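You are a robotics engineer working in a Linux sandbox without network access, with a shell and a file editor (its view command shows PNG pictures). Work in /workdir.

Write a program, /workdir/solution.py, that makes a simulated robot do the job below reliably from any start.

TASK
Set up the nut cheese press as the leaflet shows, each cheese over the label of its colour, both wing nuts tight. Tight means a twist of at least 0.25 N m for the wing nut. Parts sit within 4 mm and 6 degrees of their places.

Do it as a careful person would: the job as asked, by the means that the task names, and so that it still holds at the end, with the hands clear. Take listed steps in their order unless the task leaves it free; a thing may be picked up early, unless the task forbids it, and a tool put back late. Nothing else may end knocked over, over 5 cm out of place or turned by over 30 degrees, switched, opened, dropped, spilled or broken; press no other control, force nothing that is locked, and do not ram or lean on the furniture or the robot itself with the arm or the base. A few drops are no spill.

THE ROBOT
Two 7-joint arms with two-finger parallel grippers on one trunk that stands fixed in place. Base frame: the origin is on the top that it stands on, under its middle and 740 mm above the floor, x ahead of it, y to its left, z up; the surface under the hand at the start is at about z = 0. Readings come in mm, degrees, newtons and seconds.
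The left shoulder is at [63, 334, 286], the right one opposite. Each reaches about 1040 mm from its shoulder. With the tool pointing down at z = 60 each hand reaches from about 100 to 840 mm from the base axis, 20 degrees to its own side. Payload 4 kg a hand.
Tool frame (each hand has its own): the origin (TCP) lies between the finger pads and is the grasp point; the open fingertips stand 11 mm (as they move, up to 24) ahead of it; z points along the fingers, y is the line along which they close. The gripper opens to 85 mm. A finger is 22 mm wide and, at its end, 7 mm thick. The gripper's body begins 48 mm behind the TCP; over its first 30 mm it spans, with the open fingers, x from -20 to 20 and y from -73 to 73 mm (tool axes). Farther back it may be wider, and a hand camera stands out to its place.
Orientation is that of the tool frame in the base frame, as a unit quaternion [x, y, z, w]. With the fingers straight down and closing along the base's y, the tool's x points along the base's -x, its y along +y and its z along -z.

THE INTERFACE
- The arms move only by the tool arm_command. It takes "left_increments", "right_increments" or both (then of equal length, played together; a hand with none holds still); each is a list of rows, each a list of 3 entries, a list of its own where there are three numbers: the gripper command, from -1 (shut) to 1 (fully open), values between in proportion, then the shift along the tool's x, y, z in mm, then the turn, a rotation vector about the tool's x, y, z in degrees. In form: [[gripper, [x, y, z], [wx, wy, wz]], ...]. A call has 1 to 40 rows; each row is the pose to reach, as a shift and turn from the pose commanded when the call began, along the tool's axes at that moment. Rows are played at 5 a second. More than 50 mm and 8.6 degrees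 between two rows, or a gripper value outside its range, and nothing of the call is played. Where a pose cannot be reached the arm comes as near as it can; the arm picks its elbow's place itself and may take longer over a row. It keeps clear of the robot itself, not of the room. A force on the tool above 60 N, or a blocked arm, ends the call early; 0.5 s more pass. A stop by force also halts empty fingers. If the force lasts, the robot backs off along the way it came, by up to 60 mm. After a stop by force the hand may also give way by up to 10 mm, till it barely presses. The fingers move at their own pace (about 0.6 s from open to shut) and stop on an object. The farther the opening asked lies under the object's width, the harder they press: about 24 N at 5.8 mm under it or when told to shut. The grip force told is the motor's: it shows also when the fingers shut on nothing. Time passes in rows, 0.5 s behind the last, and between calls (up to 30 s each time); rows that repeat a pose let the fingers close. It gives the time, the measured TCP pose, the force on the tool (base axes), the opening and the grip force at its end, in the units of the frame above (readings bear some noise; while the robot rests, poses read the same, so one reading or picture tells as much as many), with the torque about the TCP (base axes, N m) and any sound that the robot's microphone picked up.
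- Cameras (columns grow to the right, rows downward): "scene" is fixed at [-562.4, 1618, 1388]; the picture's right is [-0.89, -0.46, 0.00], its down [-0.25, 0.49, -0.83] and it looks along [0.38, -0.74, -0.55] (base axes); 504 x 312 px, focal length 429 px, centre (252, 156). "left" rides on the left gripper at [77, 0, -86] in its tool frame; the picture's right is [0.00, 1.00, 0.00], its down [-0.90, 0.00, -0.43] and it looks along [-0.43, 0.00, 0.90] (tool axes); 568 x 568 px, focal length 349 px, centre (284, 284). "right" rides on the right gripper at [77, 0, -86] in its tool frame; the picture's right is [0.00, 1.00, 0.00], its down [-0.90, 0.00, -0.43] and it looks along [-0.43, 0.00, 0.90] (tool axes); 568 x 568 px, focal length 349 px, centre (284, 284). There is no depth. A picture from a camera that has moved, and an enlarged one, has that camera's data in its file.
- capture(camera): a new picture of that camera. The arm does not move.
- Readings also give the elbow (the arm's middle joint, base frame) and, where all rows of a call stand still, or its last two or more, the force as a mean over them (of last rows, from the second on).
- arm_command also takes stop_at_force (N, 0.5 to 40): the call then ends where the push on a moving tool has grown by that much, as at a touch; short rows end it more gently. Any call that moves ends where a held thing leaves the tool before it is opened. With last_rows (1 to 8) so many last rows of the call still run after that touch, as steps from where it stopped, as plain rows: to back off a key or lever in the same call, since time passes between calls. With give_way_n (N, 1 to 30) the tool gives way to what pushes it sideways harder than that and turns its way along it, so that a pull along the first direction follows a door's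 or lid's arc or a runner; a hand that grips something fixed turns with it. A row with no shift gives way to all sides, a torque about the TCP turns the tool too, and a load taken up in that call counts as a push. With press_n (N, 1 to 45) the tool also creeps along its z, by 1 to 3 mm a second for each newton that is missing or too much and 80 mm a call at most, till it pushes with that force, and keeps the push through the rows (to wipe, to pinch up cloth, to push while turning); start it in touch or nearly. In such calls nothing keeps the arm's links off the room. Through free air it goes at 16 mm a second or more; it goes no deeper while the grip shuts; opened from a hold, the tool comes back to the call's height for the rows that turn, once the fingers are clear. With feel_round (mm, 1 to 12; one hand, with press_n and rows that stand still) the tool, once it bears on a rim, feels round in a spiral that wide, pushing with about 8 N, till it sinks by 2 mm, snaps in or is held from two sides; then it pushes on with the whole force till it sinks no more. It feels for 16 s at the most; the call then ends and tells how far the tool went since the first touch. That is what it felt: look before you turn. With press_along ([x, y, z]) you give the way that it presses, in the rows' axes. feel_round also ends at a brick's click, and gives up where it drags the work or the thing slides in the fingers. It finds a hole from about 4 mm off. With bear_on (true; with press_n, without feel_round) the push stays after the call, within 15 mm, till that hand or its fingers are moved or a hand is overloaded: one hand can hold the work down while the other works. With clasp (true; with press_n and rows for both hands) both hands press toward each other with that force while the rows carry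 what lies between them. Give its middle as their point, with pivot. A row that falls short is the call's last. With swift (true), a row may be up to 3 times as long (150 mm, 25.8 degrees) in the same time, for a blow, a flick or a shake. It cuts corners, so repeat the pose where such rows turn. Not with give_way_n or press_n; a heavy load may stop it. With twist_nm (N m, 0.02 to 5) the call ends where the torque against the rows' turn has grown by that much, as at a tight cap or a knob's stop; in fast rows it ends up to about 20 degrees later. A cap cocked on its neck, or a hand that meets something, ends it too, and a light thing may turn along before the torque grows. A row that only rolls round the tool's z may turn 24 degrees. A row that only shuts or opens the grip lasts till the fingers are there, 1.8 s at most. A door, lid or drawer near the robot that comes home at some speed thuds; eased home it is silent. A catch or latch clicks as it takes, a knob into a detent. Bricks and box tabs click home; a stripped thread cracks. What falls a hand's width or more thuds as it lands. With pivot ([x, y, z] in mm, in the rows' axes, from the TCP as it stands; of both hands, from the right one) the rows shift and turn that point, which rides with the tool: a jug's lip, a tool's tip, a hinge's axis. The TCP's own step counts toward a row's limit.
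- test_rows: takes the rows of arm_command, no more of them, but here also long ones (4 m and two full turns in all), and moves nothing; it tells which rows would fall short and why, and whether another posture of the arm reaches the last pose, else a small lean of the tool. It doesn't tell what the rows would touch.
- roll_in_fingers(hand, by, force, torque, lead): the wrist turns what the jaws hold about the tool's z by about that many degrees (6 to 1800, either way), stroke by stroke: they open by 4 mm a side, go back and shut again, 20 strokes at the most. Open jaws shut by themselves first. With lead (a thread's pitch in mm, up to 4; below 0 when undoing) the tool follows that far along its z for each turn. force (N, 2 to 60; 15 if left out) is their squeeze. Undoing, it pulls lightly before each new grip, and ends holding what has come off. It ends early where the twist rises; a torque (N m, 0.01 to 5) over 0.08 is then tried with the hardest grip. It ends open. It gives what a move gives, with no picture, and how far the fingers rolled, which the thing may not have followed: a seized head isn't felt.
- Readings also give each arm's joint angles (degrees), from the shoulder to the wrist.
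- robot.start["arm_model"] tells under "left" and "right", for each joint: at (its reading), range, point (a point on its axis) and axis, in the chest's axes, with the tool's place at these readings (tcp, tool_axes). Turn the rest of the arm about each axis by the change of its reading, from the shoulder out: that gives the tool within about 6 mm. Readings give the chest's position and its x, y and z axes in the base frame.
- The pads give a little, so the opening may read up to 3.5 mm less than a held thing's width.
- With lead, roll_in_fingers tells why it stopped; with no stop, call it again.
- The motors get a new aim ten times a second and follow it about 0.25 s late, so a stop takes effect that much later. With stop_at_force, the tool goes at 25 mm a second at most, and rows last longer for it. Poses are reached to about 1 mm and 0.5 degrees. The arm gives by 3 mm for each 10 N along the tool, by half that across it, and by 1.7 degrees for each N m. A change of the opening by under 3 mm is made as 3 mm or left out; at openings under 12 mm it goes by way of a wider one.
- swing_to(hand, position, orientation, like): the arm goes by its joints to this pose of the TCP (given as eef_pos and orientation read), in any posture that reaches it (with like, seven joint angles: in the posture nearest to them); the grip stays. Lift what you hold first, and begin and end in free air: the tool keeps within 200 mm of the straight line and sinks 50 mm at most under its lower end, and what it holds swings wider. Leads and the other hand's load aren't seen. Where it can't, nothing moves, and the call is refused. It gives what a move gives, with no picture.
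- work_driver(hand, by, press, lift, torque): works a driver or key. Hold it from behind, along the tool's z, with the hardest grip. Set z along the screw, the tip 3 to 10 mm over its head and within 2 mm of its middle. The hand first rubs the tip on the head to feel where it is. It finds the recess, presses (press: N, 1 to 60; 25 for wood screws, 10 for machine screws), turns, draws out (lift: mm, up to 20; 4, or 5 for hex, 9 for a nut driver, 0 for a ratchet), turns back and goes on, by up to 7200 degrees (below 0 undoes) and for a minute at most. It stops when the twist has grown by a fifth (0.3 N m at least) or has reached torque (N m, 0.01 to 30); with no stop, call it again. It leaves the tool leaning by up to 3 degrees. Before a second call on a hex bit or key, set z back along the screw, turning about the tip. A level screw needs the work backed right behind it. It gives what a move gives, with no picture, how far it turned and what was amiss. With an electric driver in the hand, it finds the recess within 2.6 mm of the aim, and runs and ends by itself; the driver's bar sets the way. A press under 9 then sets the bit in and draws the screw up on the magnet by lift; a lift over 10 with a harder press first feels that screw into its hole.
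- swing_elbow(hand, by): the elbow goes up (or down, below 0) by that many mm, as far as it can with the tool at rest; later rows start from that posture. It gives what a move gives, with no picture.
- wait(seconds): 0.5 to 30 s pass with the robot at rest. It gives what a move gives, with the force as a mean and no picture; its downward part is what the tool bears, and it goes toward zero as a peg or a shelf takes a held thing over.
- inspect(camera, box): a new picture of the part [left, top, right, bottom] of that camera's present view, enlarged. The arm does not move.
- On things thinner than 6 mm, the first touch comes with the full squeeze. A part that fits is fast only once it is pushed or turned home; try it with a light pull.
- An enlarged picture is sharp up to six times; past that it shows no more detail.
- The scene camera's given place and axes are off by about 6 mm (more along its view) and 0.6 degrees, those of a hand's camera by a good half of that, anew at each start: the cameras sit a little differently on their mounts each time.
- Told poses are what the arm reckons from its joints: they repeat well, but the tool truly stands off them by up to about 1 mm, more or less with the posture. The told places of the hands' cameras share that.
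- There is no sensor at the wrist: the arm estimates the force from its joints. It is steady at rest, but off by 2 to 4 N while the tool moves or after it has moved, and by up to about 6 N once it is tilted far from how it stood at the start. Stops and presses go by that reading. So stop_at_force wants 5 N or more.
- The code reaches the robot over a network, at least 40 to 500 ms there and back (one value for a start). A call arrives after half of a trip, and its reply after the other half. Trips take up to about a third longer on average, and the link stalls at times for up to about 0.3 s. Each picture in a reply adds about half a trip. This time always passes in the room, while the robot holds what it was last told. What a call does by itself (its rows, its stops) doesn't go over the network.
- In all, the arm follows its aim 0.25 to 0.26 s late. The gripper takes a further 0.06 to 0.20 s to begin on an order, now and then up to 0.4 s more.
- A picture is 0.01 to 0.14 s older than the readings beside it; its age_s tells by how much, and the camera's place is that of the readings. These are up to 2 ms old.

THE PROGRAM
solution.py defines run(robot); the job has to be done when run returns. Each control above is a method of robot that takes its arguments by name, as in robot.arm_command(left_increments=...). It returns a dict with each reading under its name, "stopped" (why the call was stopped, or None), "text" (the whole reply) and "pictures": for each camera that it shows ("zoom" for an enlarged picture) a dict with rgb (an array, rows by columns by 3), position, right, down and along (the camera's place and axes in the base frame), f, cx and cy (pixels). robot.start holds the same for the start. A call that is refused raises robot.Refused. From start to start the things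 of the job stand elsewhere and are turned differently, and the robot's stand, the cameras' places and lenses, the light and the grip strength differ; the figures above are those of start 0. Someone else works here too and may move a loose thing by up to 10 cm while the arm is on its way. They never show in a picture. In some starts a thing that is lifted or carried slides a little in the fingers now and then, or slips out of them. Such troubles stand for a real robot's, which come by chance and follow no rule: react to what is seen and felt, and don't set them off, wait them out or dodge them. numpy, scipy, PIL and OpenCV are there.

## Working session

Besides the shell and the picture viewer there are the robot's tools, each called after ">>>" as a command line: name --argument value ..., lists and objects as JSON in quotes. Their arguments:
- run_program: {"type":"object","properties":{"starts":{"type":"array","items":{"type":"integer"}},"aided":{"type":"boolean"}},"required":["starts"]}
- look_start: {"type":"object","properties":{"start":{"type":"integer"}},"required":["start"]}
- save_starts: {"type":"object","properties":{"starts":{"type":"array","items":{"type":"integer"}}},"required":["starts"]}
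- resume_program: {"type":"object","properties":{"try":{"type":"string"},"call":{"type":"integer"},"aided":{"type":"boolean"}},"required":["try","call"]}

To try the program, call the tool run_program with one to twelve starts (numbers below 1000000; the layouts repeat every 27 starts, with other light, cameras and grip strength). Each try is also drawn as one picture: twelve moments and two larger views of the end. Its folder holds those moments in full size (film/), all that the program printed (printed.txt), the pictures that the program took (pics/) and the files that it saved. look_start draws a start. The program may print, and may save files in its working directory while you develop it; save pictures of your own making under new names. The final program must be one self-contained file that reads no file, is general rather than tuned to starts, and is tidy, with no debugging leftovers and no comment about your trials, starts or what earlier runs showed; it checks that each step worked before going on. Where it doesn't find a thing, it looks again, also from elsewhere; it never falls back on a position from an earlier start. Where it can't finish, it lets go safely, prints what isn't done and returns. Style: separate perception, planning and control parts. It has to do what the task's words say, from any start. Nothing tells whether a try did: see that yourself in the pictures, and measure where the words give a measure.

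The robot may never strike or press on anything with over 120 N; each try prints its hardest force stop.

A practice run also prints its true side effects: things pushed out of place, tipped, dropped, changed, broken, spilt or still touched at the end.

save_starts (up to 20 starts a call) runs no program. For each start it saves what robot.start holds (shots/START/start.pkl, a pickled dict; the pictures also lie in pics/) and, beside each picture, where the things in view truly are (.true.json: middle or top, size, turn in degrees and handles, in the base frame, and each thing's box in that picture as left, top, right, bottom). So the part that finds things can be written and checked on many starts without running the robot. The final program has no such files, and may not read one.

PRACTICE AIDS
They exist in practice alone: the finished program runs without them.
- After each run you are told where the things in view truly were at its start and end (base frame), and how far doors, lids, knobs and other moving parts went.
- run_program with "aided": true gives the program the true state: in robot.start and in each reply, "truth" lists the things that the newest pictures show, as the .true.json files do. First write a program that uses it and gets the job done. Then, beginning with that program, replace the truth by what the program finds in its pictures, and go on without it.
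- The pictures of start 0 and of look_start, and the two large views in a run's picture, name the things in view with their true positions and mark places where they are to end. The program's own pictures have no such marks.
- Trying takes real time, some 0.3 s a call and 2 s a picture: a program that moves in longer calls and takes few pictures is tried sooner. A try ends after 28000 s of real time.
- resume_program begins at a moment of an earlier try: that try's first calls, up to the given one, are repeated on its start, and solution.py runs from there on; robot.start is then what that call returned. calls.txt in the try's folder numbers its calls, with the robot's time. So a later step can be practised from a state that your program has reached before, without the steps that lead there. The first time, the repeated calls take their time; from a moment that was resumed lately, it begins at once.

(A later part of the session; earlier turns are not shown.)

```bash
cd /workdir; wc -l dev/src/*.py; cat dev/src/7_job.py
```

```text
   84 dev/src/1_geometry.py
  209 dev/src/2_shapes.py
  245 dev/src/3_perception.py
  294 dev/src/4_search.py
  250 dev/src/5_planning.py
  107 dev/src/6_control.py
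  447 dev/src/7_job.py
 1636 total


# =========================================================================================== job

class Mishap(Exception):
    """A step went wrong and may be tried again."""


class GiveUp(Exception):
    """The job cannot be finished."""


class Seat(collections.namedtuple('Seat', 'base place entry')):
    """Where a part goes: the part that it is aligned with, its place in that part's frame, and how far above
    that place it first meets its guide."""

    @property
    def pose(self):
        return rigid(apply(self.base.pose, self.place), bearing(self.base.pose[:3, 0]) * UP)


# Stances from which each hand surveys its side of the counter, further ones for what those don't show,
# the areas that it searches, and what it is to find there.
SURVEYS = {'left': [(450, -10, 280, 0, 0, 10), (270, -20, 200, 0, 0, -10), (410, 280, 265, 90, 0, 0),
                    (385, 290, 200, 170, 0, 0), (350, 280, 135, 250, 0, 0)],
           'right': [(420, -340, 265, 70, 0, 0), (420, -360, 265, 170, 0, 0), (380, -330, 195, 270, 0, 0),
                     (340, -320, 135, 200, 0, 0)]}
SECOND_LOOKS = {'left': [(440, 380, 220, 200, 0, 0), (450, 170, 220, 120, 0, 0), (420, -40, 250, 60, 0, 0),
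                         (260, 40, 230, 20, 0, 0)],
                'right': [(450, -440, 200, 150, 0, 0), (450, -220, 200, 230, 0, 0), (430, 0, 250, 290, 0, 0),
                          (260, -90, 230, 330, 0, 0)]}
AREAS = {'left': [(170, -180), (560, 480)], 'right': [(170, -570), (600, 200)]}
PARTS = {'left': [('drip pan', PAN, 1), ('slab', SLAB, 1), ('drain plate', PLATE, 3), ('mould', MOULD, 3)],
         'right': [('bar', BAR, 1), ('plunger', PLUNGER, 3), ('cheese', CHEESE, 3), ('spring', SPRING, 2),
                   ('wing nut', NUT, 2)]}

# Before a part goes on a rod it is held to one side, so that the camera sees the rod's end.
ASIDE = {BAR: (0, 34, 0), SPRING: (-8, 12, -8), NUT: (-8, 14, -8)}
NUT_START, PITCH = 153.7, 1.25
TIGHT = 0.45


class Job:
    def __init__(self, robot):
        self.left, self.right = Arm(robot, 'left'), Arm(robot, 'right')
        self.scene = Scene()
        self.labels, self.tight = None, []

    @property
    def slab(self):
        return self.scene.press[0]

    # ---- getting about

    def travel(self, arm, goal, opening=None):
        """Take the hand and its load to the goal."""
        other = self.right if arm is self.left else self.left
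        if abs(other.pose[1, 3] - goal[1, 3]) < 280 and abs(other.pose[1, 3]) < 370:
            self.park(other)
        opening = arm.opening if opening is None else opening
        extra = apply(inverse(arm.hold), arm.load.shape.skin) if arm.load else hand_points(round(opening))
        route = plan_route(self.scene.terrain(arm.load), arm.side, arm.aim, goal,
                           np.vstack([hand_points(round(arm.width)), extra]), arm.load is not None)
        stopped = arm.play(route, [arm.opening] * min(2, len(route) - 1) + [opening] * max(1, len(route) - 2))
        if stopped or (arm.load and not arm.holding):
            raise Mishap(stopped or f'the {arm.load.name} slipped out')
        arm.raise_elbow()

    def look_from(self, arm, poses):
        views = []
        for pose in poses:
            self.travel(arm, pose, 85)
            views.append(arm.look())
        return views

    def park(self, arm):
        yaw = np.clip(arm.yaw, 60, 300)
        self.travel(arm, hand_pose((420, 380 * np.sign(SHOULDERS[arm.side][1]), 230, yaw, 0, 0)))

    def arm_for(self, thing):
        """The arm whose side the thing belongs to, unless it lies too far over on the other."""
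        on_the_left = any(shape is thing.shape for _, shape, _ in PARTS['left'])
        return self.left if thing.middle[1] > (-150 if on_the_left else 170) else self.right

    # ---- finding things

    def survey(self):
        """Find all the parts and read the labels."""
        middle_views = []
        for arm, shapes in ((self.left, (PLATE, MOULD)), (self.right, (CHEESE, PLUNGER))):
            arm.raise_elbow()
            area, views = AREAS[arm.side], self.look_from(arm, map(hand_pose, SURVEYS[arm.side]))
            arm.mount = calibrate(views[-4:], shapes, area)
            for view in views:
                view.set_mount(arm.mount)
            middle_views = middle_views or views[:2]
            self.scene.add_tray(views, (370, 300 * np.sign(SHOULDERS[arm.side][1])) + np.array([[-90], [90]]),
                                with_rails=arm is self.right)
            for thorough in (False, True):
                missing = [name for name, shape, count in PARTS[arm.side] if not self.scene.discover(
                    name, shape, count, views + middle_views * (shape is SPRING), area, thorough)]
                if missing and not thorough:
                    views = views[-2:] + self.look_from(arm, map(hand_pose, SECOND_LOOKS[arm.side]))
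            if missing:
                raise GiveUp(f'I cannot find every {missing[0]}')
        self.scene.press = self.scene.all(SLAB)
        self.labels = read_labels(self.slab, middle_views[1:], [])
        if self.labels is None:
            fronts = [hand_pose((*self.slab.middle[:2] - (75, aside), 190, 20, 0, -10)) for aside in (-50, 50)]
            self.labels = read_labels(self.slab, self.look_from(self.left, fronts), self.scene.besides(self.slab))
        log('labels', self.labels, [t.tint for t in self.scene.all(CHEESE)])  #DEV
        if self.labels is None:
            raise GiveUp('I cannot read the labels')

    def outlooks(self, thing):
        """Views in which to search for a thing, each set with the area to search; from near at first, then all over."""
        for height, reach in ((150, 120), (250, 240)):
            arm = self.arm_for(thing)
            poses = viewpoints(self.scene.terrain(), arm.side, thing.middle, thing.middle[2] / 3 + height, arm.yaw)
            if poses:
                yield self.look_from(arm, poses), thing.middle[:2] + np.array([[-reach], [reach]])
        for arm in sorted((self.left, self.right), key=lambda arm: arm is not self.arm_for(thing)):
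            for stance in SECOND_LOOKS[arm.side]:
                poses = viewpoints(self.scene.terrain(), arm.side, stance[:2], stance[2], arm.yaw)
                if poses:
                    yield self.look_from(arm, poses), stance[:2] + np.array([[-160], [160]])

    def relocate(self, thing, seat=None):
        """Look for a thing that is not where it was; tell whether it turns out to sit on the seat."""
        for views, area in self.outlooks(thing):
            if seat and self.scene.sits(thing, seat.pose, views):
                return True
            if self.scene.seek(thing, views, area):
                return False
        raise GiveUp(f'I have lost the {thing.name}')

    def sight_rods(self, arm):
        """Correct the place and the turn of the press from a near view of each rod's end."""
        offsets = {}
        for place in sorted(RODS, key=lambda x: -apply(self.slab.pose, (x, 0, 0))[1]):
            end = apply(self.slab.pose, (place, 0, ROD_TOP))
            self.travel(arm, hand_pose((*end + (0, 0, 40), np.clip(arm.yaw, 90, 270), 0, 0)), 85)
            offsets[place] = self.scene.rod_offset(place, arm.look())
        first, second = (offsets[place] for place in RODS)
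        if first is None or second is None:
            return self.relocate(self.slab)
        turn = np.degrees((second - first) @ self.slab.pose[:3, 1] / np.ptp(RODS))
        log('rods', (first + second) / 2, turn)  #DEV
        self.scene.move(self.slab, nudged(self.slab.pose, (first + second) / 2, turn * UP))

    def sight(self, seat, part, view):
        """Correct the place of the press from a picture of the seat, which a long part hides for the most part."""
        offset = self.scene.rod_offset(seat.place[0], view) if part.shape in (SPRING, NUT) else None
        if offset is not None:
            self.scene.move(self.slab, shifted(self.slab.pose, offset))
        elif not any(self.scene.follow(base, [view], trust=3 * (part.shape in (PAN, BAR)))
                     for base in (seat.base, self.slab)):
            raise Mishap('the press is not where it was')

    # ---- taking and placing

    def take(self, arm, part, grip, destinations):
        """Grasp the part so that it can be let go at one of the destinations; tell whether there is room for that."""
        for _ in range(4):
            terrain = ROOM if part in self.scene.press else self.scene.terrain(part)
            tool = plan_grasp(terrain, arm.side, part, grip, destinations, arm.yaw)
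            if tool is None:
                return False
            hold, before = inverse(part.pose) @ tool, part.middle
            self.travel(arm, shifted(tool, max(60, part.shape.radius) * UP), grip.approach)
            view = arm.look()
            if not self.scene.follow(part, [view]):
                raise Mishap(f'the {part.name} is not where it was')
            strays = self.scene.strays(view)
            for stray in strays:
                self.relocate(stray)
            if not strays and np.linalg.norm(part.middle - before) < 5:
                break
        else:
            raise Mishap('things do not stay in their places')
        tool = part.pose @ hold
        gap = (tool - arm.pose)[:3, 3]
        arm.play(arm.line(nudged(arm.aim, gap + 26 * UP, turn_of(tool @ inverse(arm.pose))[2] * UP)))
        gap = (tool - arm.pose)[:3, 3]
        if arm.lower(-gap[2], gap[:2], step=5) and arm.pose[2, 3] > tool[2, 3] + 2:
            raise Mishap(f'the fingers met something at the {part.name}')
        if not arm.close_on(part, grip):
            raise Mishap(f'the fingers missed the {part.name}')
        return True

    def look_at_load(self, arm):
        """See how the load sits in the fingers.  Returns the view."""
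        part, view = arm.load, arm.look()
        if not arm.holding:
            raise Mishap(f'the {part.name} slipped out')
        seen = as_held(part, view, self.scene.besides(part))
        log('held', part.name, seen.fit, arm.pose[:3, :3].T @ (seen.middle - part.middle), turn_of(inverse(part.pose) @ seen.pose), truth_gap(seen))  #DEV
        if seen.fit < 0.3:
            raise Mishap(f'I cannot make out the {part.name} in the fingers')
        if seen.fit > GOOD_FIT:
            part.pose, arm.hold = seen.pose, inverse(seen.pose) @ arm.pose
        return view

    def carry(self, arm, seat):
        """Bring the load upright over its seat, and look at both."""
        part = arm.load
        for _ in range(3):
            destination, yaw = self.release_pose(arm, part, seat), arm.yaw
            if part.shape is NUT:
                yaw = bearing(destination[:3, 3] - SHOULDERS[arm.side]) + 270
            tool = plan_release(self.scene.terrain(part), arm.side, part.shape, arm.grip, destination, arm.hold, yaw)
            if tool is None:
                raise Mishap(f'the {part.name} cannot be set down as it is held')
            above = seat.pose[2, 3] + seat.entry + CLEARANCE - destination[2, 3]
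            self.travel(arm, shifted(tool @ rigid(ASIDE.get(part.shape, (0, 0, 0))), above * UP))
            self.sight(seat, part, self.look_at_load(arm))
            if lean_of(part.pose) < (1.2 if part.shape is BAR else 2.5):
                return
        raise Mishap(f'the {part.name} does not stay upright in the fingers')

    @staticmethod
    def release_pose(arm, part, seat):
        """Where the part is let go: one that goes into a mould when the fingers are just over the rim, a nut
        turned so that the wrist is free to go on by half a turn."""
        if part.shape is NUT:
            return rigid(seat.pose[:3, 3], (bearing(seat.pose[:3, 3] - SHOULDERS[arm.side]) + 90) * UP)
        if seat.base.shape is MOULD:
            grip = GRIPS[part.shape]
            tips = apply(arm.hold, hand_points(round(grip.width)))[:, 2].min() if arm.load else grip.tips[0]
            return shifted(seat.pose, max(0, seat.entry - tips + 1.5) * UP)
        return seat.pose

    def align(self, arm, seat):
        """Bring the load from over its seat to just above the guide."""
        part = arm.load
        turn = wrapped(bearing(seat.pose[:3, 0]) - bearing(part.pose[:3, 0]), 180) * (part.shape in (PAN, BAR))
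        for above in (CLEARANCE, 5)[part.shape not in ASIDE:]:
            arm.play(arm.line(nudged(arm.aim, (seat.pose - part.pose)[:3, 3] + (seat.entry + above) * UP, turn * UP), 20))
            turn = 0
        log('entry', (seat.pose - part.pose)[:3, 3], wrapped(bearing(seat.pose[:3, 0]) - bearing(part.pose[:3, 0]), 180))  #DEV

    @staticmethod
    def sink(arm, goal, step):
        """Lower the load gently to a pose right under it.  Returns by how much it has stopped short."""
        gap = (goal - arm.load.pose)[:3, 3]
        arm.lower(-gap[2], gap[:2], step)
        log('seat', arm.load.name, (goal - arm.load.pose)[:3, 3], arm.force)  #DEV
        return (arm.load.pose - goal)[2, 3]

    def thread_bar(self, arm, seat, attempt):
        """Lower the bar a little way over the ends of the rods; tell whether both its holes have found them.

        If it tips, only the lower end has: the next attempt is aimed a little to one side, turning about that end.
        """
        bar = arm.load
        short = self.sink(arm, shifted(seat.pose, (seat.entry - 8) * UP), 3)
        if short > 4 and attempt:
            arm.feel_in(8)
        self.look_at_load(arm)
        if lean_of(bar.pose) > 1.5:
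            pivot = min(apply(bar.pose, grid(RODS, [0], [0])), key=lambda end: end[2])
            turn = 0.45 * (attempt + 1) * (-1) ** attempt
            self.scene.move(self.slab, nudged(self.slab.pose, 0, turn * UP, apply(inverse(self.slab.pose), pivot)))
        return lean_of(bar.pose) <= 1.5 and bar.pose[2, 3] < ROD_TOP - 3

    def put(self, arm, seat):
        """Put the load on its seat and let go."""
        part = arm.load

        def shortfall():
            return (part.pose - self.release_pose(arm, part, seat))[2, 3]

        for attempt in range(4):
            self.carry(arm, seat)
            self.align(arm, seat)
            if part.shape is BAR and not self.thread_bar(arm, seat, attempt):
                continue
            tolerance = min(4, seat.entry / 2.4)
            for retry in range(2):
                goal = self.release_pose(arm, part, seat)
                self.sink(arm, shifted(goal, -2 * UP) if np.allclose(goal, seat.pose) else goal, 3 + 2 * (seat.entry > 20))
                if shortfall() > tolerance and not retry:
                    self.look_at_load(arm)
                if shortfall() <= tolerance or (part.pose - seat.pose)[2, 3] > seat.entry - 3:
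                    break
            if shortfall() > tolerance and attempt and part.shape is not CHEESE:
                arm.feel_in(10)
            if shortfall() <= tolerance or (part.pose - seat.pose)[2, 3] < seat.entry - 12:
                return arm.let_go()
        raise Mishap(f'the {part.name} does not go in')

    def set_aside(self, arm):
        """Stand the load on a free place nearby."""
        part, terrain = arm.load, self.scene.terrain(arm.load)
        for lift, spot in itertools.product((0, 4, 10), free_spots(terrain, part)):
            tool = plan_release(terrain, arm.side, part.shape, arm.grip, shifted(spot, lift * UP), arm.hold, arm.yaw)
            if tool is not None:
                self.travel(arm, shifted(tool, CLEARANCE * UP))
                arm.lower(CLEARANCE + 3)
                return arm.let_go()
        raise Mishap(f'I find no place for the {part.name}')

    def back_off(self, arm):
        """After a mishap: get the hand free and empty."""
        if arm.holding and arm.load not in self.scene.press:
            with contextlib.suppress(Mishap):
                return self.set_aside(arm)
            if arm.holding:
                arm.lower(arm.load.pose[2, 3])
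        if arm.load:
            arm.let_go(30)
        else:
            arm.play(arm.line(shifted(arm.aim, 30 * UP), 15))

    def attempt(self, part, seat):
        """One go at getting the part on its seat; tell whether it sits there.  A part that cannot be taken as it
        has to be held is only stood on a free place."""
        arm = self.arm_for(part)
        if tipped(part) or not self.take(arm, part, GRIPS[part.shape], [self.release_pose(arm, part, seat)]):
            if not self.take(arm, part, makeshift_grip(part), free_spots(self.scene.terrain(part), part)):
                raise Mishap(f'the fingers have no room at the {part.name}')
            self.look_at_load(arm)
            self.set_aside(arm)
            return False
        if part.shape is NUT:
            return self.start_nut(arm, seat)
        self.put(arm, seat)
        return self.scene.sits(part, seat.pose, [arm.look()])

    def install(self, part, seat):
        """Get the part on its seat, whatever befalls it on the way."""
        log('=====', part.name)  #DEV
        for attempt in range(8):
            try:
                if (attempt and self.relocate(part, part.shape is not NUT and seat)) or self.attempt(part, seat):
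                    part.pose = part.pose if part.shape is NUT else seat.pose
                    return self.scene.press.append(part)
            except Mishap as mishap:
                self.recover(mishap)
        raise GiveUp(f'the {part.name} will not go into its place')

    def recover(self, mishap):
        print('Trying again:', mishap)
        log('MISHAP', mishap)  #DEV
        for arm in (self.left, self.right):
            if arm.load or arm.pose[2, 3] < 200:
                self.back_off(arm)
        if 'the press' in str(mishap):
            self.relocate(self.slab)

    def install_each(self, shape, seats):
        """Fill the seats, each with the nearest loose part of the shape.  Returns the parts."""
        for seat in seats:
            loose = [thing for thing in self.scene.all(shape) if thing not in self.scene.press]
            self.install(min(loose, key=lambda thing: np.linalg.norm(thing.middle - seat.pose[:3, 3])), seat)
        return self.scene.press[-len(seats):]

    # ---- the wing nuts

    def start_nut(self, arm, seat):
        """Set the held nut on its rod, turn it till the thread has taken, and let go."""
        for attempt in range(4):
            self.carry(arm, seat)
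            self.align(arm, seat)
            self.sink(arm, shifted(seat.pose, -2 * UP), 3)
            if attempt > 1:
                arm.feel_in(8)
            arm.play(arm.roll(180, 15), press_n=5, twist_nm=TIGHT)
            if arm.tug():
                arm.let_go()
                return True
        raise Mishap('the wing nut does not catch the thread')

    def screw(self, nut, strokes):
        """Turn a nut down by so many half turns at the most; note whether it has come tight."""
        arm, grip = self.right, GRIPS[NUT]
        if not self.take(arm, nut, grip, [nut.pose]):
            raise Mishap('the wing nut is out of reach')
        for stroke in range(strokes):
            if stroke or wrist_turn(arm.aim, arm.side) < 180:
                arm.load = None
                arm.play([arm.aim] + arm.roll(-180, 22.5), grip.release)
                arm.raise_elbow()
                if not arm.close_on(nut, grip):
                    raise Mishap('the fingers missed the wing nut')
            step = 15 if nut.pose[2, 3] > NUT_START - 6 else 7.5
            log('nut', nut.pose[:3, 3], bearing(nut.pose[:3, 0]))  #DEV
            if arm.play(arm.roll(180, step, PITCH / 2), twist_nm=TIGHT):
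                self.tight.append(nut)
                arm.play([arm.aim] * 4)  #DEV
                arm.play([arm.aim] * 4, grip.release)  #DEV
                arm.close_on(nut, grip)  #DEV
                arm.play(arm.roll(24, 1.5), twist_nm=0.35)  #DEV
                arm.play([arm.aim] * 4)  #DEV
                break
        arm.let_go()

    def tighten(self, nuts):
        """Turn the nuts down by turns, so that the bar stays level, till both are tight."""
        for strokes, nut in itertools.product((10, 8, 8, 8, 8), nuts):
            try:
                if nut not in self.tight:
                    self.screw(nut, strokes)
            except Mishap as mishap:
                self.recover(mishap)
        if len(self.tight) < len(nuts):
            raise GiveUp('a wing nut does not come tight')

    # ---- the leaflet's steps

    def assemble(self):
        self.survey()
        slab, cheeses = self.slab, matched(self.scene.all(CHEESE), self.labels)
        pan, = self.install_each(PAN, [Seat(slab, (0, 0, 19), 4.2)])
        plates = self.install_each(PLATE, [Seat(pan, (x, 0, 4.3), 3.3) for x in SLOTS])
        moulds = self.install_each(MOULD, [Seat(plate, (0, 0, 8), 6) for plate in plates])
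        for cheese, mould in zip(cheeses, moulds):
            self.install(cheese, Seat(mould, (0, 0, 6), 42))
        self.install_each(PLUNGER, [Seat(mould, (0, 0, 30), 18) for mould in moulds])
        self.sight_rods(self.right)
        self.install_each(BAR, [Seat(slab, (0, 0, BAR_SEAT), ROD_TOP - BAR_SEAT)])
        self.install_each(SPRING, [Seat(slab, (x, 0, 117), ROD_TOP - 117) for x in RODS])
        nuts = self.install_each(NUT, [Seat(slab, (x, 0, NUT_START), ROD_TOP - NUT_START) for x in RODS])
        self.tighten(nuts[::-1])

    def stand_clear(self):
        """Empty both hands and take them away from the work."""
        for arm in (self.left, self.right):
            with contextlib.suppress(Mishap, arm.robot.Refused):
                if arm.load:
                    self.back_off(arm)
                self.park(arm)

    def undone(self):
        loose = [thing.name for thing in self.scene.besides(*self.scene.press)] if self.labels is not None else ['all']
        return f'parts not in place: {", ".join(loose) or "none"}; wing nuts not tight: {2 - len(self.tight)}'


def run(robot):
    job = Job(robot)
    try:
        job.assemble()
    except (GiveUp, Mishap, robot.Refused) as reason:
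        print(f'Not done, as {reason} ({job.undone()})')
    else:
        print('The press is set up, with both wing nuts tight.')
    job.stand_clear()
```

```bash
cd /workdir; cat dev/src/6_control.py; cat /tmp/t11.py
```

```text
# ======================================================================================= control

class Arm:
    """One arm with its gripper and camera.

    `pose` is the tool's measured pose and `aim` the commanded one.  While a part is in the hand, `load` is
    that part, `grip` how it was taken and `hold` the tool's pose in its frame.
    """

    def __init__(self, robot, side):
        self.robot, self.side = robot, side
        self.mount, self.opening, self.aim = np.eye(4), 85.0, None
        self.load = self.grip = self.hold = None
        self.read(robot.start)

    def read(self, reply):
        def reading(name):
            return np.array(reply[f'{self.side}_{name}'], float)

        self.pose = rigid(reading('eef_pos'), Rotation.from_quat(reading('orientation')).as_rotvec(degrees=True))
        self.width, self.squeeze = float(reading('grip_width')), float(reading('gripper_force'))
        self.force, self.torque, self.elbow = reading('force'), reading('ft_torque'), reading('elbow')
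        if self.aim is None or np.linalg.norm(turn_of(inverse(self.aim) @ self.pose)) > 1:
            self.aim = self.pose.copy()
        elif reply.get('stopped') or np.linalg.norm((self.aim - self.pose)[:3, 3]) > 1.3:
            self.aim = shifted(self.aim, (self.pose - self.aim)[:3, 3])
        if self.load:
            self.load.pose = self.pose @ inverse(self.hold)

    @property
    def yaw(self):
        return stance_of(self.aim, self.side)[3]

    @property
    def holding(self):
        return self.load is not None and -3.5 < self.width - self.grip.width < 4.5 and self.squeeze > 1

    def play(self, poses, openings=None, **guards):
        """Move through the poses, a row each.  Returns why the move was stopped, or None."""
        openings = np.broadcast_to(self.opening if openings is None else openings, len(poses))
        for first in range(0, len(poses), 40):
            batch = list(zip(poses, openings))[first:first + 40]
            steps = [(inverse(self.aim) @ pose, opening) for pose, opening in batch]
            rows = [[float(opening / 42.5 - 1), step[:3, 3].tolist(), turn_of(step).tolist()]
                    for step, opening in steps]
            reply = self.robot.arm_command(**{f'{self.side}_increments': rows}, **guards)
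            self.aim, self.opening = batch[-1]
            log_move(self, reply, len(rows), guards)  #DEV
            self.read(reply)
            if reply['stopped']:
                return reply['stopped']
        return None

    def line(self, goal, step=45):
        """Poses on the straight way to a goal that is turned but little from the aim."""
        stances = between([stance_of(self.aim, self.side), stance_of(goal, self.side)], step, 8)
        return [hand_pose(stance) for stance in stances]

    def roll(self, by, step, sink=0.0):
        """Poses that roll the tool clockwise about its load's axis, or else its own, while it goes down by `sink`."""
        pivot = inverse(self.hold)[:3, 3] if self.load else (0, 0, 0)
        parts = np.linspace(0, 1, int(np.ceil(abs(by) / step)) + 1)[1:]
        return [nudged(self.aim, -part * sink * UP, -part * by * UP, pivot) for part in parts]

    def lower(self, depth, sideways=(0, 0), step=4):
        """Go down gently till something is felt or the depth is reached."""
        above = shifted(self.aim, (*sideways, 0))
        drops = np.linspace(0, depth, max(1, int(np.ceil(depth / step))) + 1)[1:]
        return self.play([shifted(above, -drop * UP) for drop in drops], stop_at_force=7)

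    def feel_in(self, force):
        """Feel round for the opening that the load has just missed, and push it in."""
        self.play([self.aim] * 2, press_n=force, press_along=(-self.aim[2, :3]).tolist(), feel_round=3)

    def tug(self):
        """Pull lightly on the load; tell whether it is fast."""
        rest = self.aim
        fast = self.play([shifted(rest, lift * UP) for lift in range(1, 10)], stop_at_force=8) and self.holding
        if fast:
            self.play([rest])
        return bool(fast)

    def close_on(self, part, grip):
        """Shut the fingers on the part; tell whether they hold it."""
        self.play([self.aim], grip.squeeze)
        hold = inverse(part.pose) @ self.pose
        self.load, self.grip = part, grip
        self.hold = hold @ rigid((0, apply(inverse(hold), part.shape.middle)[1], 0))
        return self.holding

    def let_go(self, lift=55):
        opening, self.load = self.grip.release, None
        self.play([self.aim] + self.line(shifted(self.aim, lift * UP), 20), opening)

    def raise_elbow(self):
        """Keep the elbow from wandering sideways, where the room has a shelf and a camera post."""
        for _ in range(4):
            if abs(swivel_of(self.elbow, self.pose, self.side)) < 18:
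                break
            self.read(self.robot.swing_elbow(hand=self.side, by=200))
            log('elbow', swivel_of(self.elbow, self.pose, self.side))  #DEV

    def look(self):
        picture = self.robot.capture(camera=self.side)['pictures'][self.side]
        return View(picture, self.pose, self.width, self.mount)
import sys,time; sys.path.insert(0,'/workdir/dev')
from tools import *
press.ECHO=True
s=int(sys.argv[1])
V=load(f'runs/008_start{s}/log.pkl')
st=pickle.load(open(f'shots/{s}/start.pkl','rb'))
ROUTES=[]
class Fake:
    Refused=Exception
    def __init__(s): s.start=st; s.P={k:toolpose(st,k) for k in ('left','right')}; s.w={'left':85,'right':85}; s.t=0
    def arm_command(s,**kw):
        side='left' if 'left_increments' in kw else 'right'; rows=kw[side+'_increments']; base=s.P[side]; prev=base; pts=[base[:3,3]]
        for g,p,r in rows:
            P=base@rigid(p,r); d=inverse(prev)@P; assert np.linalg.norm(d[:3,3])<=50 and (np.linalg.norm(turn_of(d))<=8.6 or np.linalg.norm(turn_of(d)[:2])<1e-4),(d,); prev=P; pts.append(P[:3,3])
        if getattr(J,side).load and len(rows)>8 and len(kw)==1: ROUTES.append((getattr(J,side).load.name,np.array(pts)))
        s.P[side]=P; s.t+=.5+.2*len(rows); s.w[side]=max((g+1)*42.5,s.held)
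        r={'time_s':round(s.t,1),'stopped':'tug' if kw.get('stop_at_force')==8 else None,'text':''}
        for k,P in s.P.items():
            w=P[:3,3]-309.5*P[:3,2]
            r.update({k+'_eef_pos':P[:3,3],k+'_orientation':Rot.from_matrix(P[:3,:3]).as_quat(),k+'_grip_width':s.w[k],k+'_gripper_force':10,k+'_force':[0,0,0],k+'_ft_torque':[0,0,0],k+'_elbow':(w+SHOULDERS[k])/2+[0,0,300],k+'_joint angles':[0]*7})
        return r
    held=0
    def swing_elbow(s,**kw): return s.arm_command(**{kw['hand']+'_increments':[[1,[0,0,0],[0,0,0]]]})
R=Fake(); J=Job(R)
q={'left':iter('mid label l0 l1 l2'.split()),'right':iter('r0 r1 r2 r3'.split())}
Arm.look=lambda a: V.get(next(q[a.side],None))
t0=time.time(); J.survey(); print('survey',time.time()-t0)
J.survey=lambda:None
Scene.follow=Scene.sits=lambda *a:True
Scene.strays=lambda *a:[]
def ff(t,*a): t.fit=1; return t
press.fitted=press.as_held=ff
oi=Job.install
def inst(self,part,seat):
    R.held=GRIPS[part.shape].width; t=time.time(); r=oi(self,part,seat); print('cpu %.1f'%(time.time()-t)); return r
Job.install=inst
T0=J.scene.terrain()
try: J.assemble()
finally:
    im=cv2.cvtColor(np.clip(T0.heights*3+20,0,255).astype(np.uint8),cv2.COLOR_GRAY2RGB)[80:420,130:850]; im=cv2.resize(im,None,fx=2,fy=2); side=np.zeros((330,im.shape[1],3),np.uint8)
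    for k,(n,p) in enumerate(ROUTES):
        c=tuple(int(x) for x in np.random.RandomState(k).randint(60,255,3)); u=(((p[:,1]+780)/1.5-130)*2).astype(int); v=((p[:,0]/1.5-80)*2).astype(int); w=(329-p[:,2]*1.33).astype(int)
        for img,y in ((im,v),(side,w)):
            cv2.polylines(img,[np.column_stack([u,y]).astype(np.int32)],False,c,1)
            for a,b in zip(u,y): cv2.circle(img,(int(a),int(b)),2,c,-1)
    cv2.imwrite('/tmp/m.png',np.vstack([im,side]))
```

```bash
cd /workdir; cat dev/src/5_planning.py
```

```text
# ====================================================================================== planning

SHOULDERS = {'left': np.array([60.0, 330.0, 286.0]), 'right': np.array([60.0, -330.0, 286.0])}
UPPER_ARM, FOREARM, WRIST = 420.0, 314.0, 309.5
DOWNWARD = rigid(turn=(0, 180, 0))
CLEARANCE = 17.0
MARGINS = (1.5, 4.5, 7.5, 13.5)

# How a part is held: its width there; the openings to come down with, to let go with and to ask for when
# squeezing; and, best first, the heights of the fingertips on it and the tool's offsets along it, pitches and rolls.
Grip = collections.namedtuple('Grip', 'width approach release squeeze tips offsets pitches rolls spin',
                              defaults=[(0,), 0])
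PITCHES = (0, 6, -6, 12, -12, 18)
GRIPS = {
    PAN: Grip(76, 85, 85, 71, (5.5, 10), (0, 12, -12), PITCHES[:3]),
    PLATE: Grip(44.6, 56, 50, 40, (8.6,), (0,), (0,)),
    MOULD: Grip(53, 66, 60, 48, (20, 28), (0,), PITCHES),
    CHEESE: Grip(43.5, 58, 50, 40.3, (7.5, 12), (0,), PITCHES),
    PLUNGER: Grip(22, 36, 32, 17.5, (15.5, 20.5), (0,), PITCHES),
    BAR: Grip(32, 50, 44, 0, (2.5, 7), (0, 15, -15), (0,)),
    SPRING: Grip(16.4, 30, 26, 12.5, (6, 14), (0,), PITCHES[:5]),
    NUT: Grip(17.6, 34, 52, 0, (2.2,), (0,), (0,)),
}


def tipped(part):
    return lean_of(part.pose) > 35


def makeshift_grip(part):
    """How to take a part that lies awkwardly.  One that has tipped over is taken at a slant, so that the wrist
    can stand it up."""
    grip = GRIPS[part.shape]
    if not tipped(part):
        return grip._replace(approach=min(85, grip.width + 9), release=min(85, grip.width + 9), rolls=(0, 12, -12),
                             tips=(*grip.tips, part.shape.height - 5), pitches=(0, 12, -12, 24, -24))
    grip = grip._replace(offsets=(0, 3, -3), pitches=(45, -45, 33, -33, 57, -57))
    return grip._replace(width=41, approach=54, squeeze=36, tips=(4, 8), spin=90) if part.shape is NUT else grip


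def hand_pose(stance):
    """The tool's pose for a stance: x, y, z, yaw, and the lean as a turn about x and y."""
    return rigid(stance[:3], (*stance[4:], 0)) @ rigid(turn=stance[3] * UP) @ DOWNWARD


def wrist_from_shoulder(pose, side):
    return pose[:3, 3] - WRIST * pose[:3, 2] - SHOULDERS[side]


def stance_of(pose, side):
    """The stance for a pose, its yaw counted within the one turn that the last joint can make."""
    lean = unit(np.cross(pose[:3, 2], UP)) * (180 - lean_of(pose))
    yaw = bearing((rigid(turn=-lean) @ pose @ DOWNWARD)[:3, 0])
    azimuth = bearing(wrist_from_shoulder(pose, side))
    return np.array([*pose[:3, 3], azimuth + (yaw - azimuth) % 360, *lean[:2]])


def wrist_turn(pose, side):
    """The tool's yaw as the last joint sees it, from 0 to 360."""
    return stance_of(pose, side)[3] - bearing(wrist_from_shoulder(pose, side))


def within_reach(pose, side, spare=0):
    """Whether the arm reaches the pose with its elbow up and in front, and its wrist's joints well within range."""
    wrist = wrist_from_shoulder(pose, side)
    distance = np.linalg.norm(wrist)
    if not 260 + spare < distance < 715 - spare:
        return False
    elevation = (np.arcsin(wrist[2] / distance)
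                 + np.arccos((UPPER_ARM ** 2 + distance ** 2 - FOREARM ** 2) / (2 * UPPER_ARM * distance)))
    elbow = UPPER_ARM * np.array([*np.cos(elevation) * unit(wrist[:2]), np.sin(elevation)])
    x, y, z = unit(wrist - elbow) @ pose[:3, :3]
    return (np.degrees(elevation) < 92 - spare and 12 < np.degrees(np.arccos(z)) < 114 - spare
            and max(abs(bearing((x, y))), abs(wrist_turn(pose, side) - 180)) < 165 - 2 * spare)


def swivel_of(elbow, pose, side):
    """The angle by which the elbow stands out of the upright plane through shoulder and wrist."""
    axis = unit(wrist_from_shoulder(pose, side))
    across = unit(np.cross(UP, axis))
    elbow = elbow - SHOULDERS[side]
    return bearing((elbow @ np.cross(axis, across), elbow @ across))


@functools.lru_cache(maxsize=None)
def hand_points(opening):
    """The points of the hand's skin that can meet something from above."""
    points = hand_shape(opening).skin
    points = points[np.argsort(-points[:, 2])]
    _, lowest = np.unique(np.round(points / (3, 3, 12)), axis=0, return_index=True)
    return points[lowest]


def crowding(terrain, points):
    """A cost for coming straight down to the points: it grows as they near things, and is endless at a touch."""
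    if terrain.rise(points, MARGINS[0]) > 0.5:
        return np.inf
    return sum(weight * np.clip(terrain.rise(points, margin), 0, 25)
               for margin, weight in zip(MARGINS[1:], (1.5, 0.6, 0.2)))


def holds(grip):
    """The ways to hold a part, as poses of the tool in the part's frame, each with its cost."""
    for tips, offset, pitch, roll in grid(grip.tips, grip.offsets, grip.pitches, grip.rolls):
        place = rigid((offset, 0, tips + 11 * np.sin(np.radians(abs(pitch)))), (roll, pitch, 0))
        yield (rigid(turn=grip.spin * UP) @ place @ DOWNWARD @ rigid(-fingertip(grip.width) * UP),
               0.5 * (tips - grip.tips[0]) + 0.1 * abs(offset) + 0.15 * abs(abs(pitch) - grip.pitches[0]) + abs(roll))


def options(terrain, side, shape, pose, hold, openings):
    """The tool poses that give this hold on a part at this pose, as (cost, yaw, tool pose)."""
    points = np.vstack([hand_points(round(opening)) for opening in openings])
    tools = [pose @ rigid(turn=spin * UP) @ hold for spin in np.arange(0, 360, shape.symmetry or 15)]
    found = [(crowding(terrain, apply(tool, points)) + 0.1 * (180 - lean_of(tool)), stance_of(tool, side)[3], tool)
             for tool in tools
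             if lean_of(tool) > 115 and within_reach(tool, side, 6) and within_reach(shifted(tool, 70 * UP), side, 6)]
    return [option for option in found if option[0] < np.inf]


def release_options(terrain, side, shape, grip, destination, hold):
    """As `options`, for letting go; it counts against a pose if the hand can come to it only from high above."""
    def climb(tool):
        points = apply(tool, hand_points(round(grip.width))) + 20 * UP
        return min(max(0, *(terrain.rise(points + (way * x, 0, 0), 4.5) for x in (20, 40, 60))) for way in (1, -1))

    if shape is NUT and destination[2, 3] > BAR_SEAT:
        terrain = ROOM
    return [(cost + 0.15 * climb(tool), yaw, tool)
            for cost, yaw, tool in options(terrain, side, shape, destination, hold, (grip.width, grip.release))]


def plan_grasp(terrain, side, part, grip, destinations, yaw):
    """The tool pose at which to take the part so that it can be let go at one of the destinations, or None."""
    best = np.inf, None
    for hold, effort in sorted(holds(grip), key=lambda option: option[1]):
        if effort >= best[0]:
            break
        grasps = options(terrain, side, part.shape, part.pose, hold, (grip.width, grip.approach))
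        releases = (release_options(terrain, side, part.shape, grip, destination, hold) for destination in destinations)
        for release_cost, release_yaw, _ in grasps and next(filter(None, releases), []):
            for cost, grasp_yaw, tool in grasps:
                total = effort + cost + release_cost + 0.02 * (abs(grasp_yaw - yaw) + abs(release_yaw - grasp_yaw))
                if total < best[0]:
                    best = total, tool
    log('grasp', part.name, best[0], best[1] is not None and stance_of(best[1], side))  #DEV
    return best[1]


def plan_release(terrain, side, shape, grip, destination, hold, yaw):
    """The tool pose at which to let go of a part that is held in this way; None if there is none."""
    return min(release_options(terrain, side, shape, grip, destination, hold),
               key=lambda option: option[0] + 0.02 * abs(option[1] - yaw), default=[None])[-1]


def free_spots(terrain, part):
    """Some upright poses for the part on level places with room round them, the roomy and near ones first."""
    places = sorted(grid(np.arange(210, 500, 12), np.arange(-500, 420, 12)),
                    key=lambda place: np.linalg.norm(place - part.middle[:2]))
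    outline, spots = apply(rigid(turn=90 * UP), part.shape.skin) * (1, 1, 0), []
    for margin, place in itertools.product((30, 13.5), places):
        points = outline + (*place, 0)
        floor = terrain.heights[terrain.cells(points)].min()
        if (len(spots) < 8 and floor <= TRAY_FLOOR and terrain.rise(points, margin) < floor + 0.5
                and all(np.linalg.norm(place - spot[:2, 3]) > 35 for spot in spots)):
            spots.append(rigid((*place, floor), 90 * UP))
    return spots


def between(corners, shift, turn, ease=0):
    """Stances along the corners, at most `shift` and `turn` apart; with `ease` closer at the bends and ends."""
    corners = np.array(corners)
    steps = np.diff(corners, axis=0)
    turn /= 1 + np.abs(corners[:, 4:]).max() / 200
    lengths = np.maximum(np.linalg.norm(steps[:, :3], axis=1) / shift, np.linalg.norm(steps[:, 3:], axis=1) / turn)
    bends = np.linalg.norm(np.diff(np.pad(unit(steps[:, :3]), ((1, 1), (0, 0))), axis=0), axis=1)
    marks = np.concatenate([[0], np.cumsum(lengths + ease * (bends[:-1] + bends[1:]) / 2)])
    places = np.linspace(0, marks[-1], max(1, int(np.ceil(marks[-1]))) + 1)[1:]
    return np.column_stack([np.interp(places, marks, values) for values in corners.T])


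def clear_heights(terrain, stances, points, lowest, narrows):
    """Heights at which the points pass over the terrain at each of the stances, with one hump at the most.

    The margin at the sides shrinks toward both ends, over as many stances as `narrows` says.
    """
    index = np.arange(len(stances))
    margins = np.array(MARGINS)[np.digitize(np.minimum(index, index[::-1]), (1, 2, narrows))]
    heights = [stance[2] + CLEARANCE + terrain.rise(apply(hand_pose(stance), points), margin)
               for stance, margin in zip(stances, margins)]
    heights = np.maximum(heights, lowest)
    heights[[0, -1]] = np.maximum(heights, stances[:, 2])[[0, -1]]
    heights = (heights - 25 * np.maximum(np.abs(index - index[:, None]) - 1, 0)).max(1)
    return np.minimum(np.maximum.accumulate(heights), np.maximum.accumulate(heights[::-1])[::-1])


def detours(first, last):
    """Corners of ways from one stance to another: the straight one, and those by a lane nearer or farther out,
    on which the hand has done its turning when it leaves the lane."""
    yield np.array([first, last])
    if np.linalg.norm((last - first)[:2]) > 100:
        for x, *parts in grid(np.arange(200, 490, 40), (0, 0.25, 0.5), (0.55, 0.8, 1)):
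            plan = np.array([first[:2], *[(x, first[1] + part * (last - first)[1]) for part in parts], last[:2]])
            done = np.concatenate([[0], np.cumsum(np.linalg.norm(np.diff(plan, axis=0), axis=1))])
            yield np.hstack([plan, first[2:] + np.outer(np.minimum(done / done[2], 1), (last - first)[2:])])


def plan_route(terrain, side, start, goal, points, loaded):
    """Tool poses from start to goal, round or over what is in the way.  A load is kept low, in case it should fall.

    `points` are those of the hand and its load, in the tool frame.
    """
    first, last = stance_of(start, side), stance_of(goal, side)
    lowest = (min if loaded else max)(first[2], last[2])
    least, route, pace = np.inf, [], 45
    ways = list(detours(first, last)) if np.linalg.norm((last - first)[[0, 1, 3, 4, 5]]) > 5 else []
    for narrows, risk, step in ((3, 0, 45), (9, 100, 28))[:1 + loaded]:
        for corners in ways:
            cost = risk + np.linalg.norm(np.diff(corners[:, :2], axis=0), axis=1).sum()
            if cost + 20 > least:
                continue
            stances = np.vstack([first, between(corners * (1, 1, 0, 1, 1, 1), 12, 5)])
            stances[1:, 2], stances[-1, 2] = lowest, last[2]
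            stances[:, 2] = clear_heights(terrain, stances, points, lowest, narrows)
            cost += 2 * (stances[:, 2].max() - lowest) + 0.2 * loaded * (stances[:, 2] - lowest).sum()
            if cost + 20 < least:
                cost += 300 * sum(not within_reach(hand_pose(stance), side) for stance in stances[::2])
            if cost + 20 < least:
                least, route, pace = cost, stances, step
    path = [first]
    for stance in (*route, last):
        if np.abs(stance - path[-1]).max() > 0.1 or (stance is last and len(path) == 1):
            path += list(between([path[-1], stance], 15, 8))
    return [hand_pose(stance) for stance in between(path, pace, 8, ease=0.7)]


def viewpoints(terrain, side, point, height, yaw):
    """Two tool poses from which the camera looks down on the point from different sides."""
    poses = [hand_pose([*point[:2] - 25 * np.array([np.cos(np.radians(turn)), np.sin(np.radians(turn))]),
                        height, turn, 0, lean])
             for lean in (0, 12, -12) for turn in range(0, 360, 30)]
    poses = [shifted(pose, max(0, 20 + terrain.rise(apply(pose, hand_points(85)), 13.5)) * UP) for pose in poses]
    poses = [pose for pose in poses if within_reach(pose, side, 3)]
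    chosen = []
    for away in (0, 120)[:len(poses)]:
        chosen.append(min(poses, key=lambda pose: abs(abs(stance_of(pose, side)[3] - yaw) - away)
                          - 2 * lean_of(pose) + pose[2, 3]))
        yaw = stance_of(chosen[-1], side)[3]
    return chosen
```

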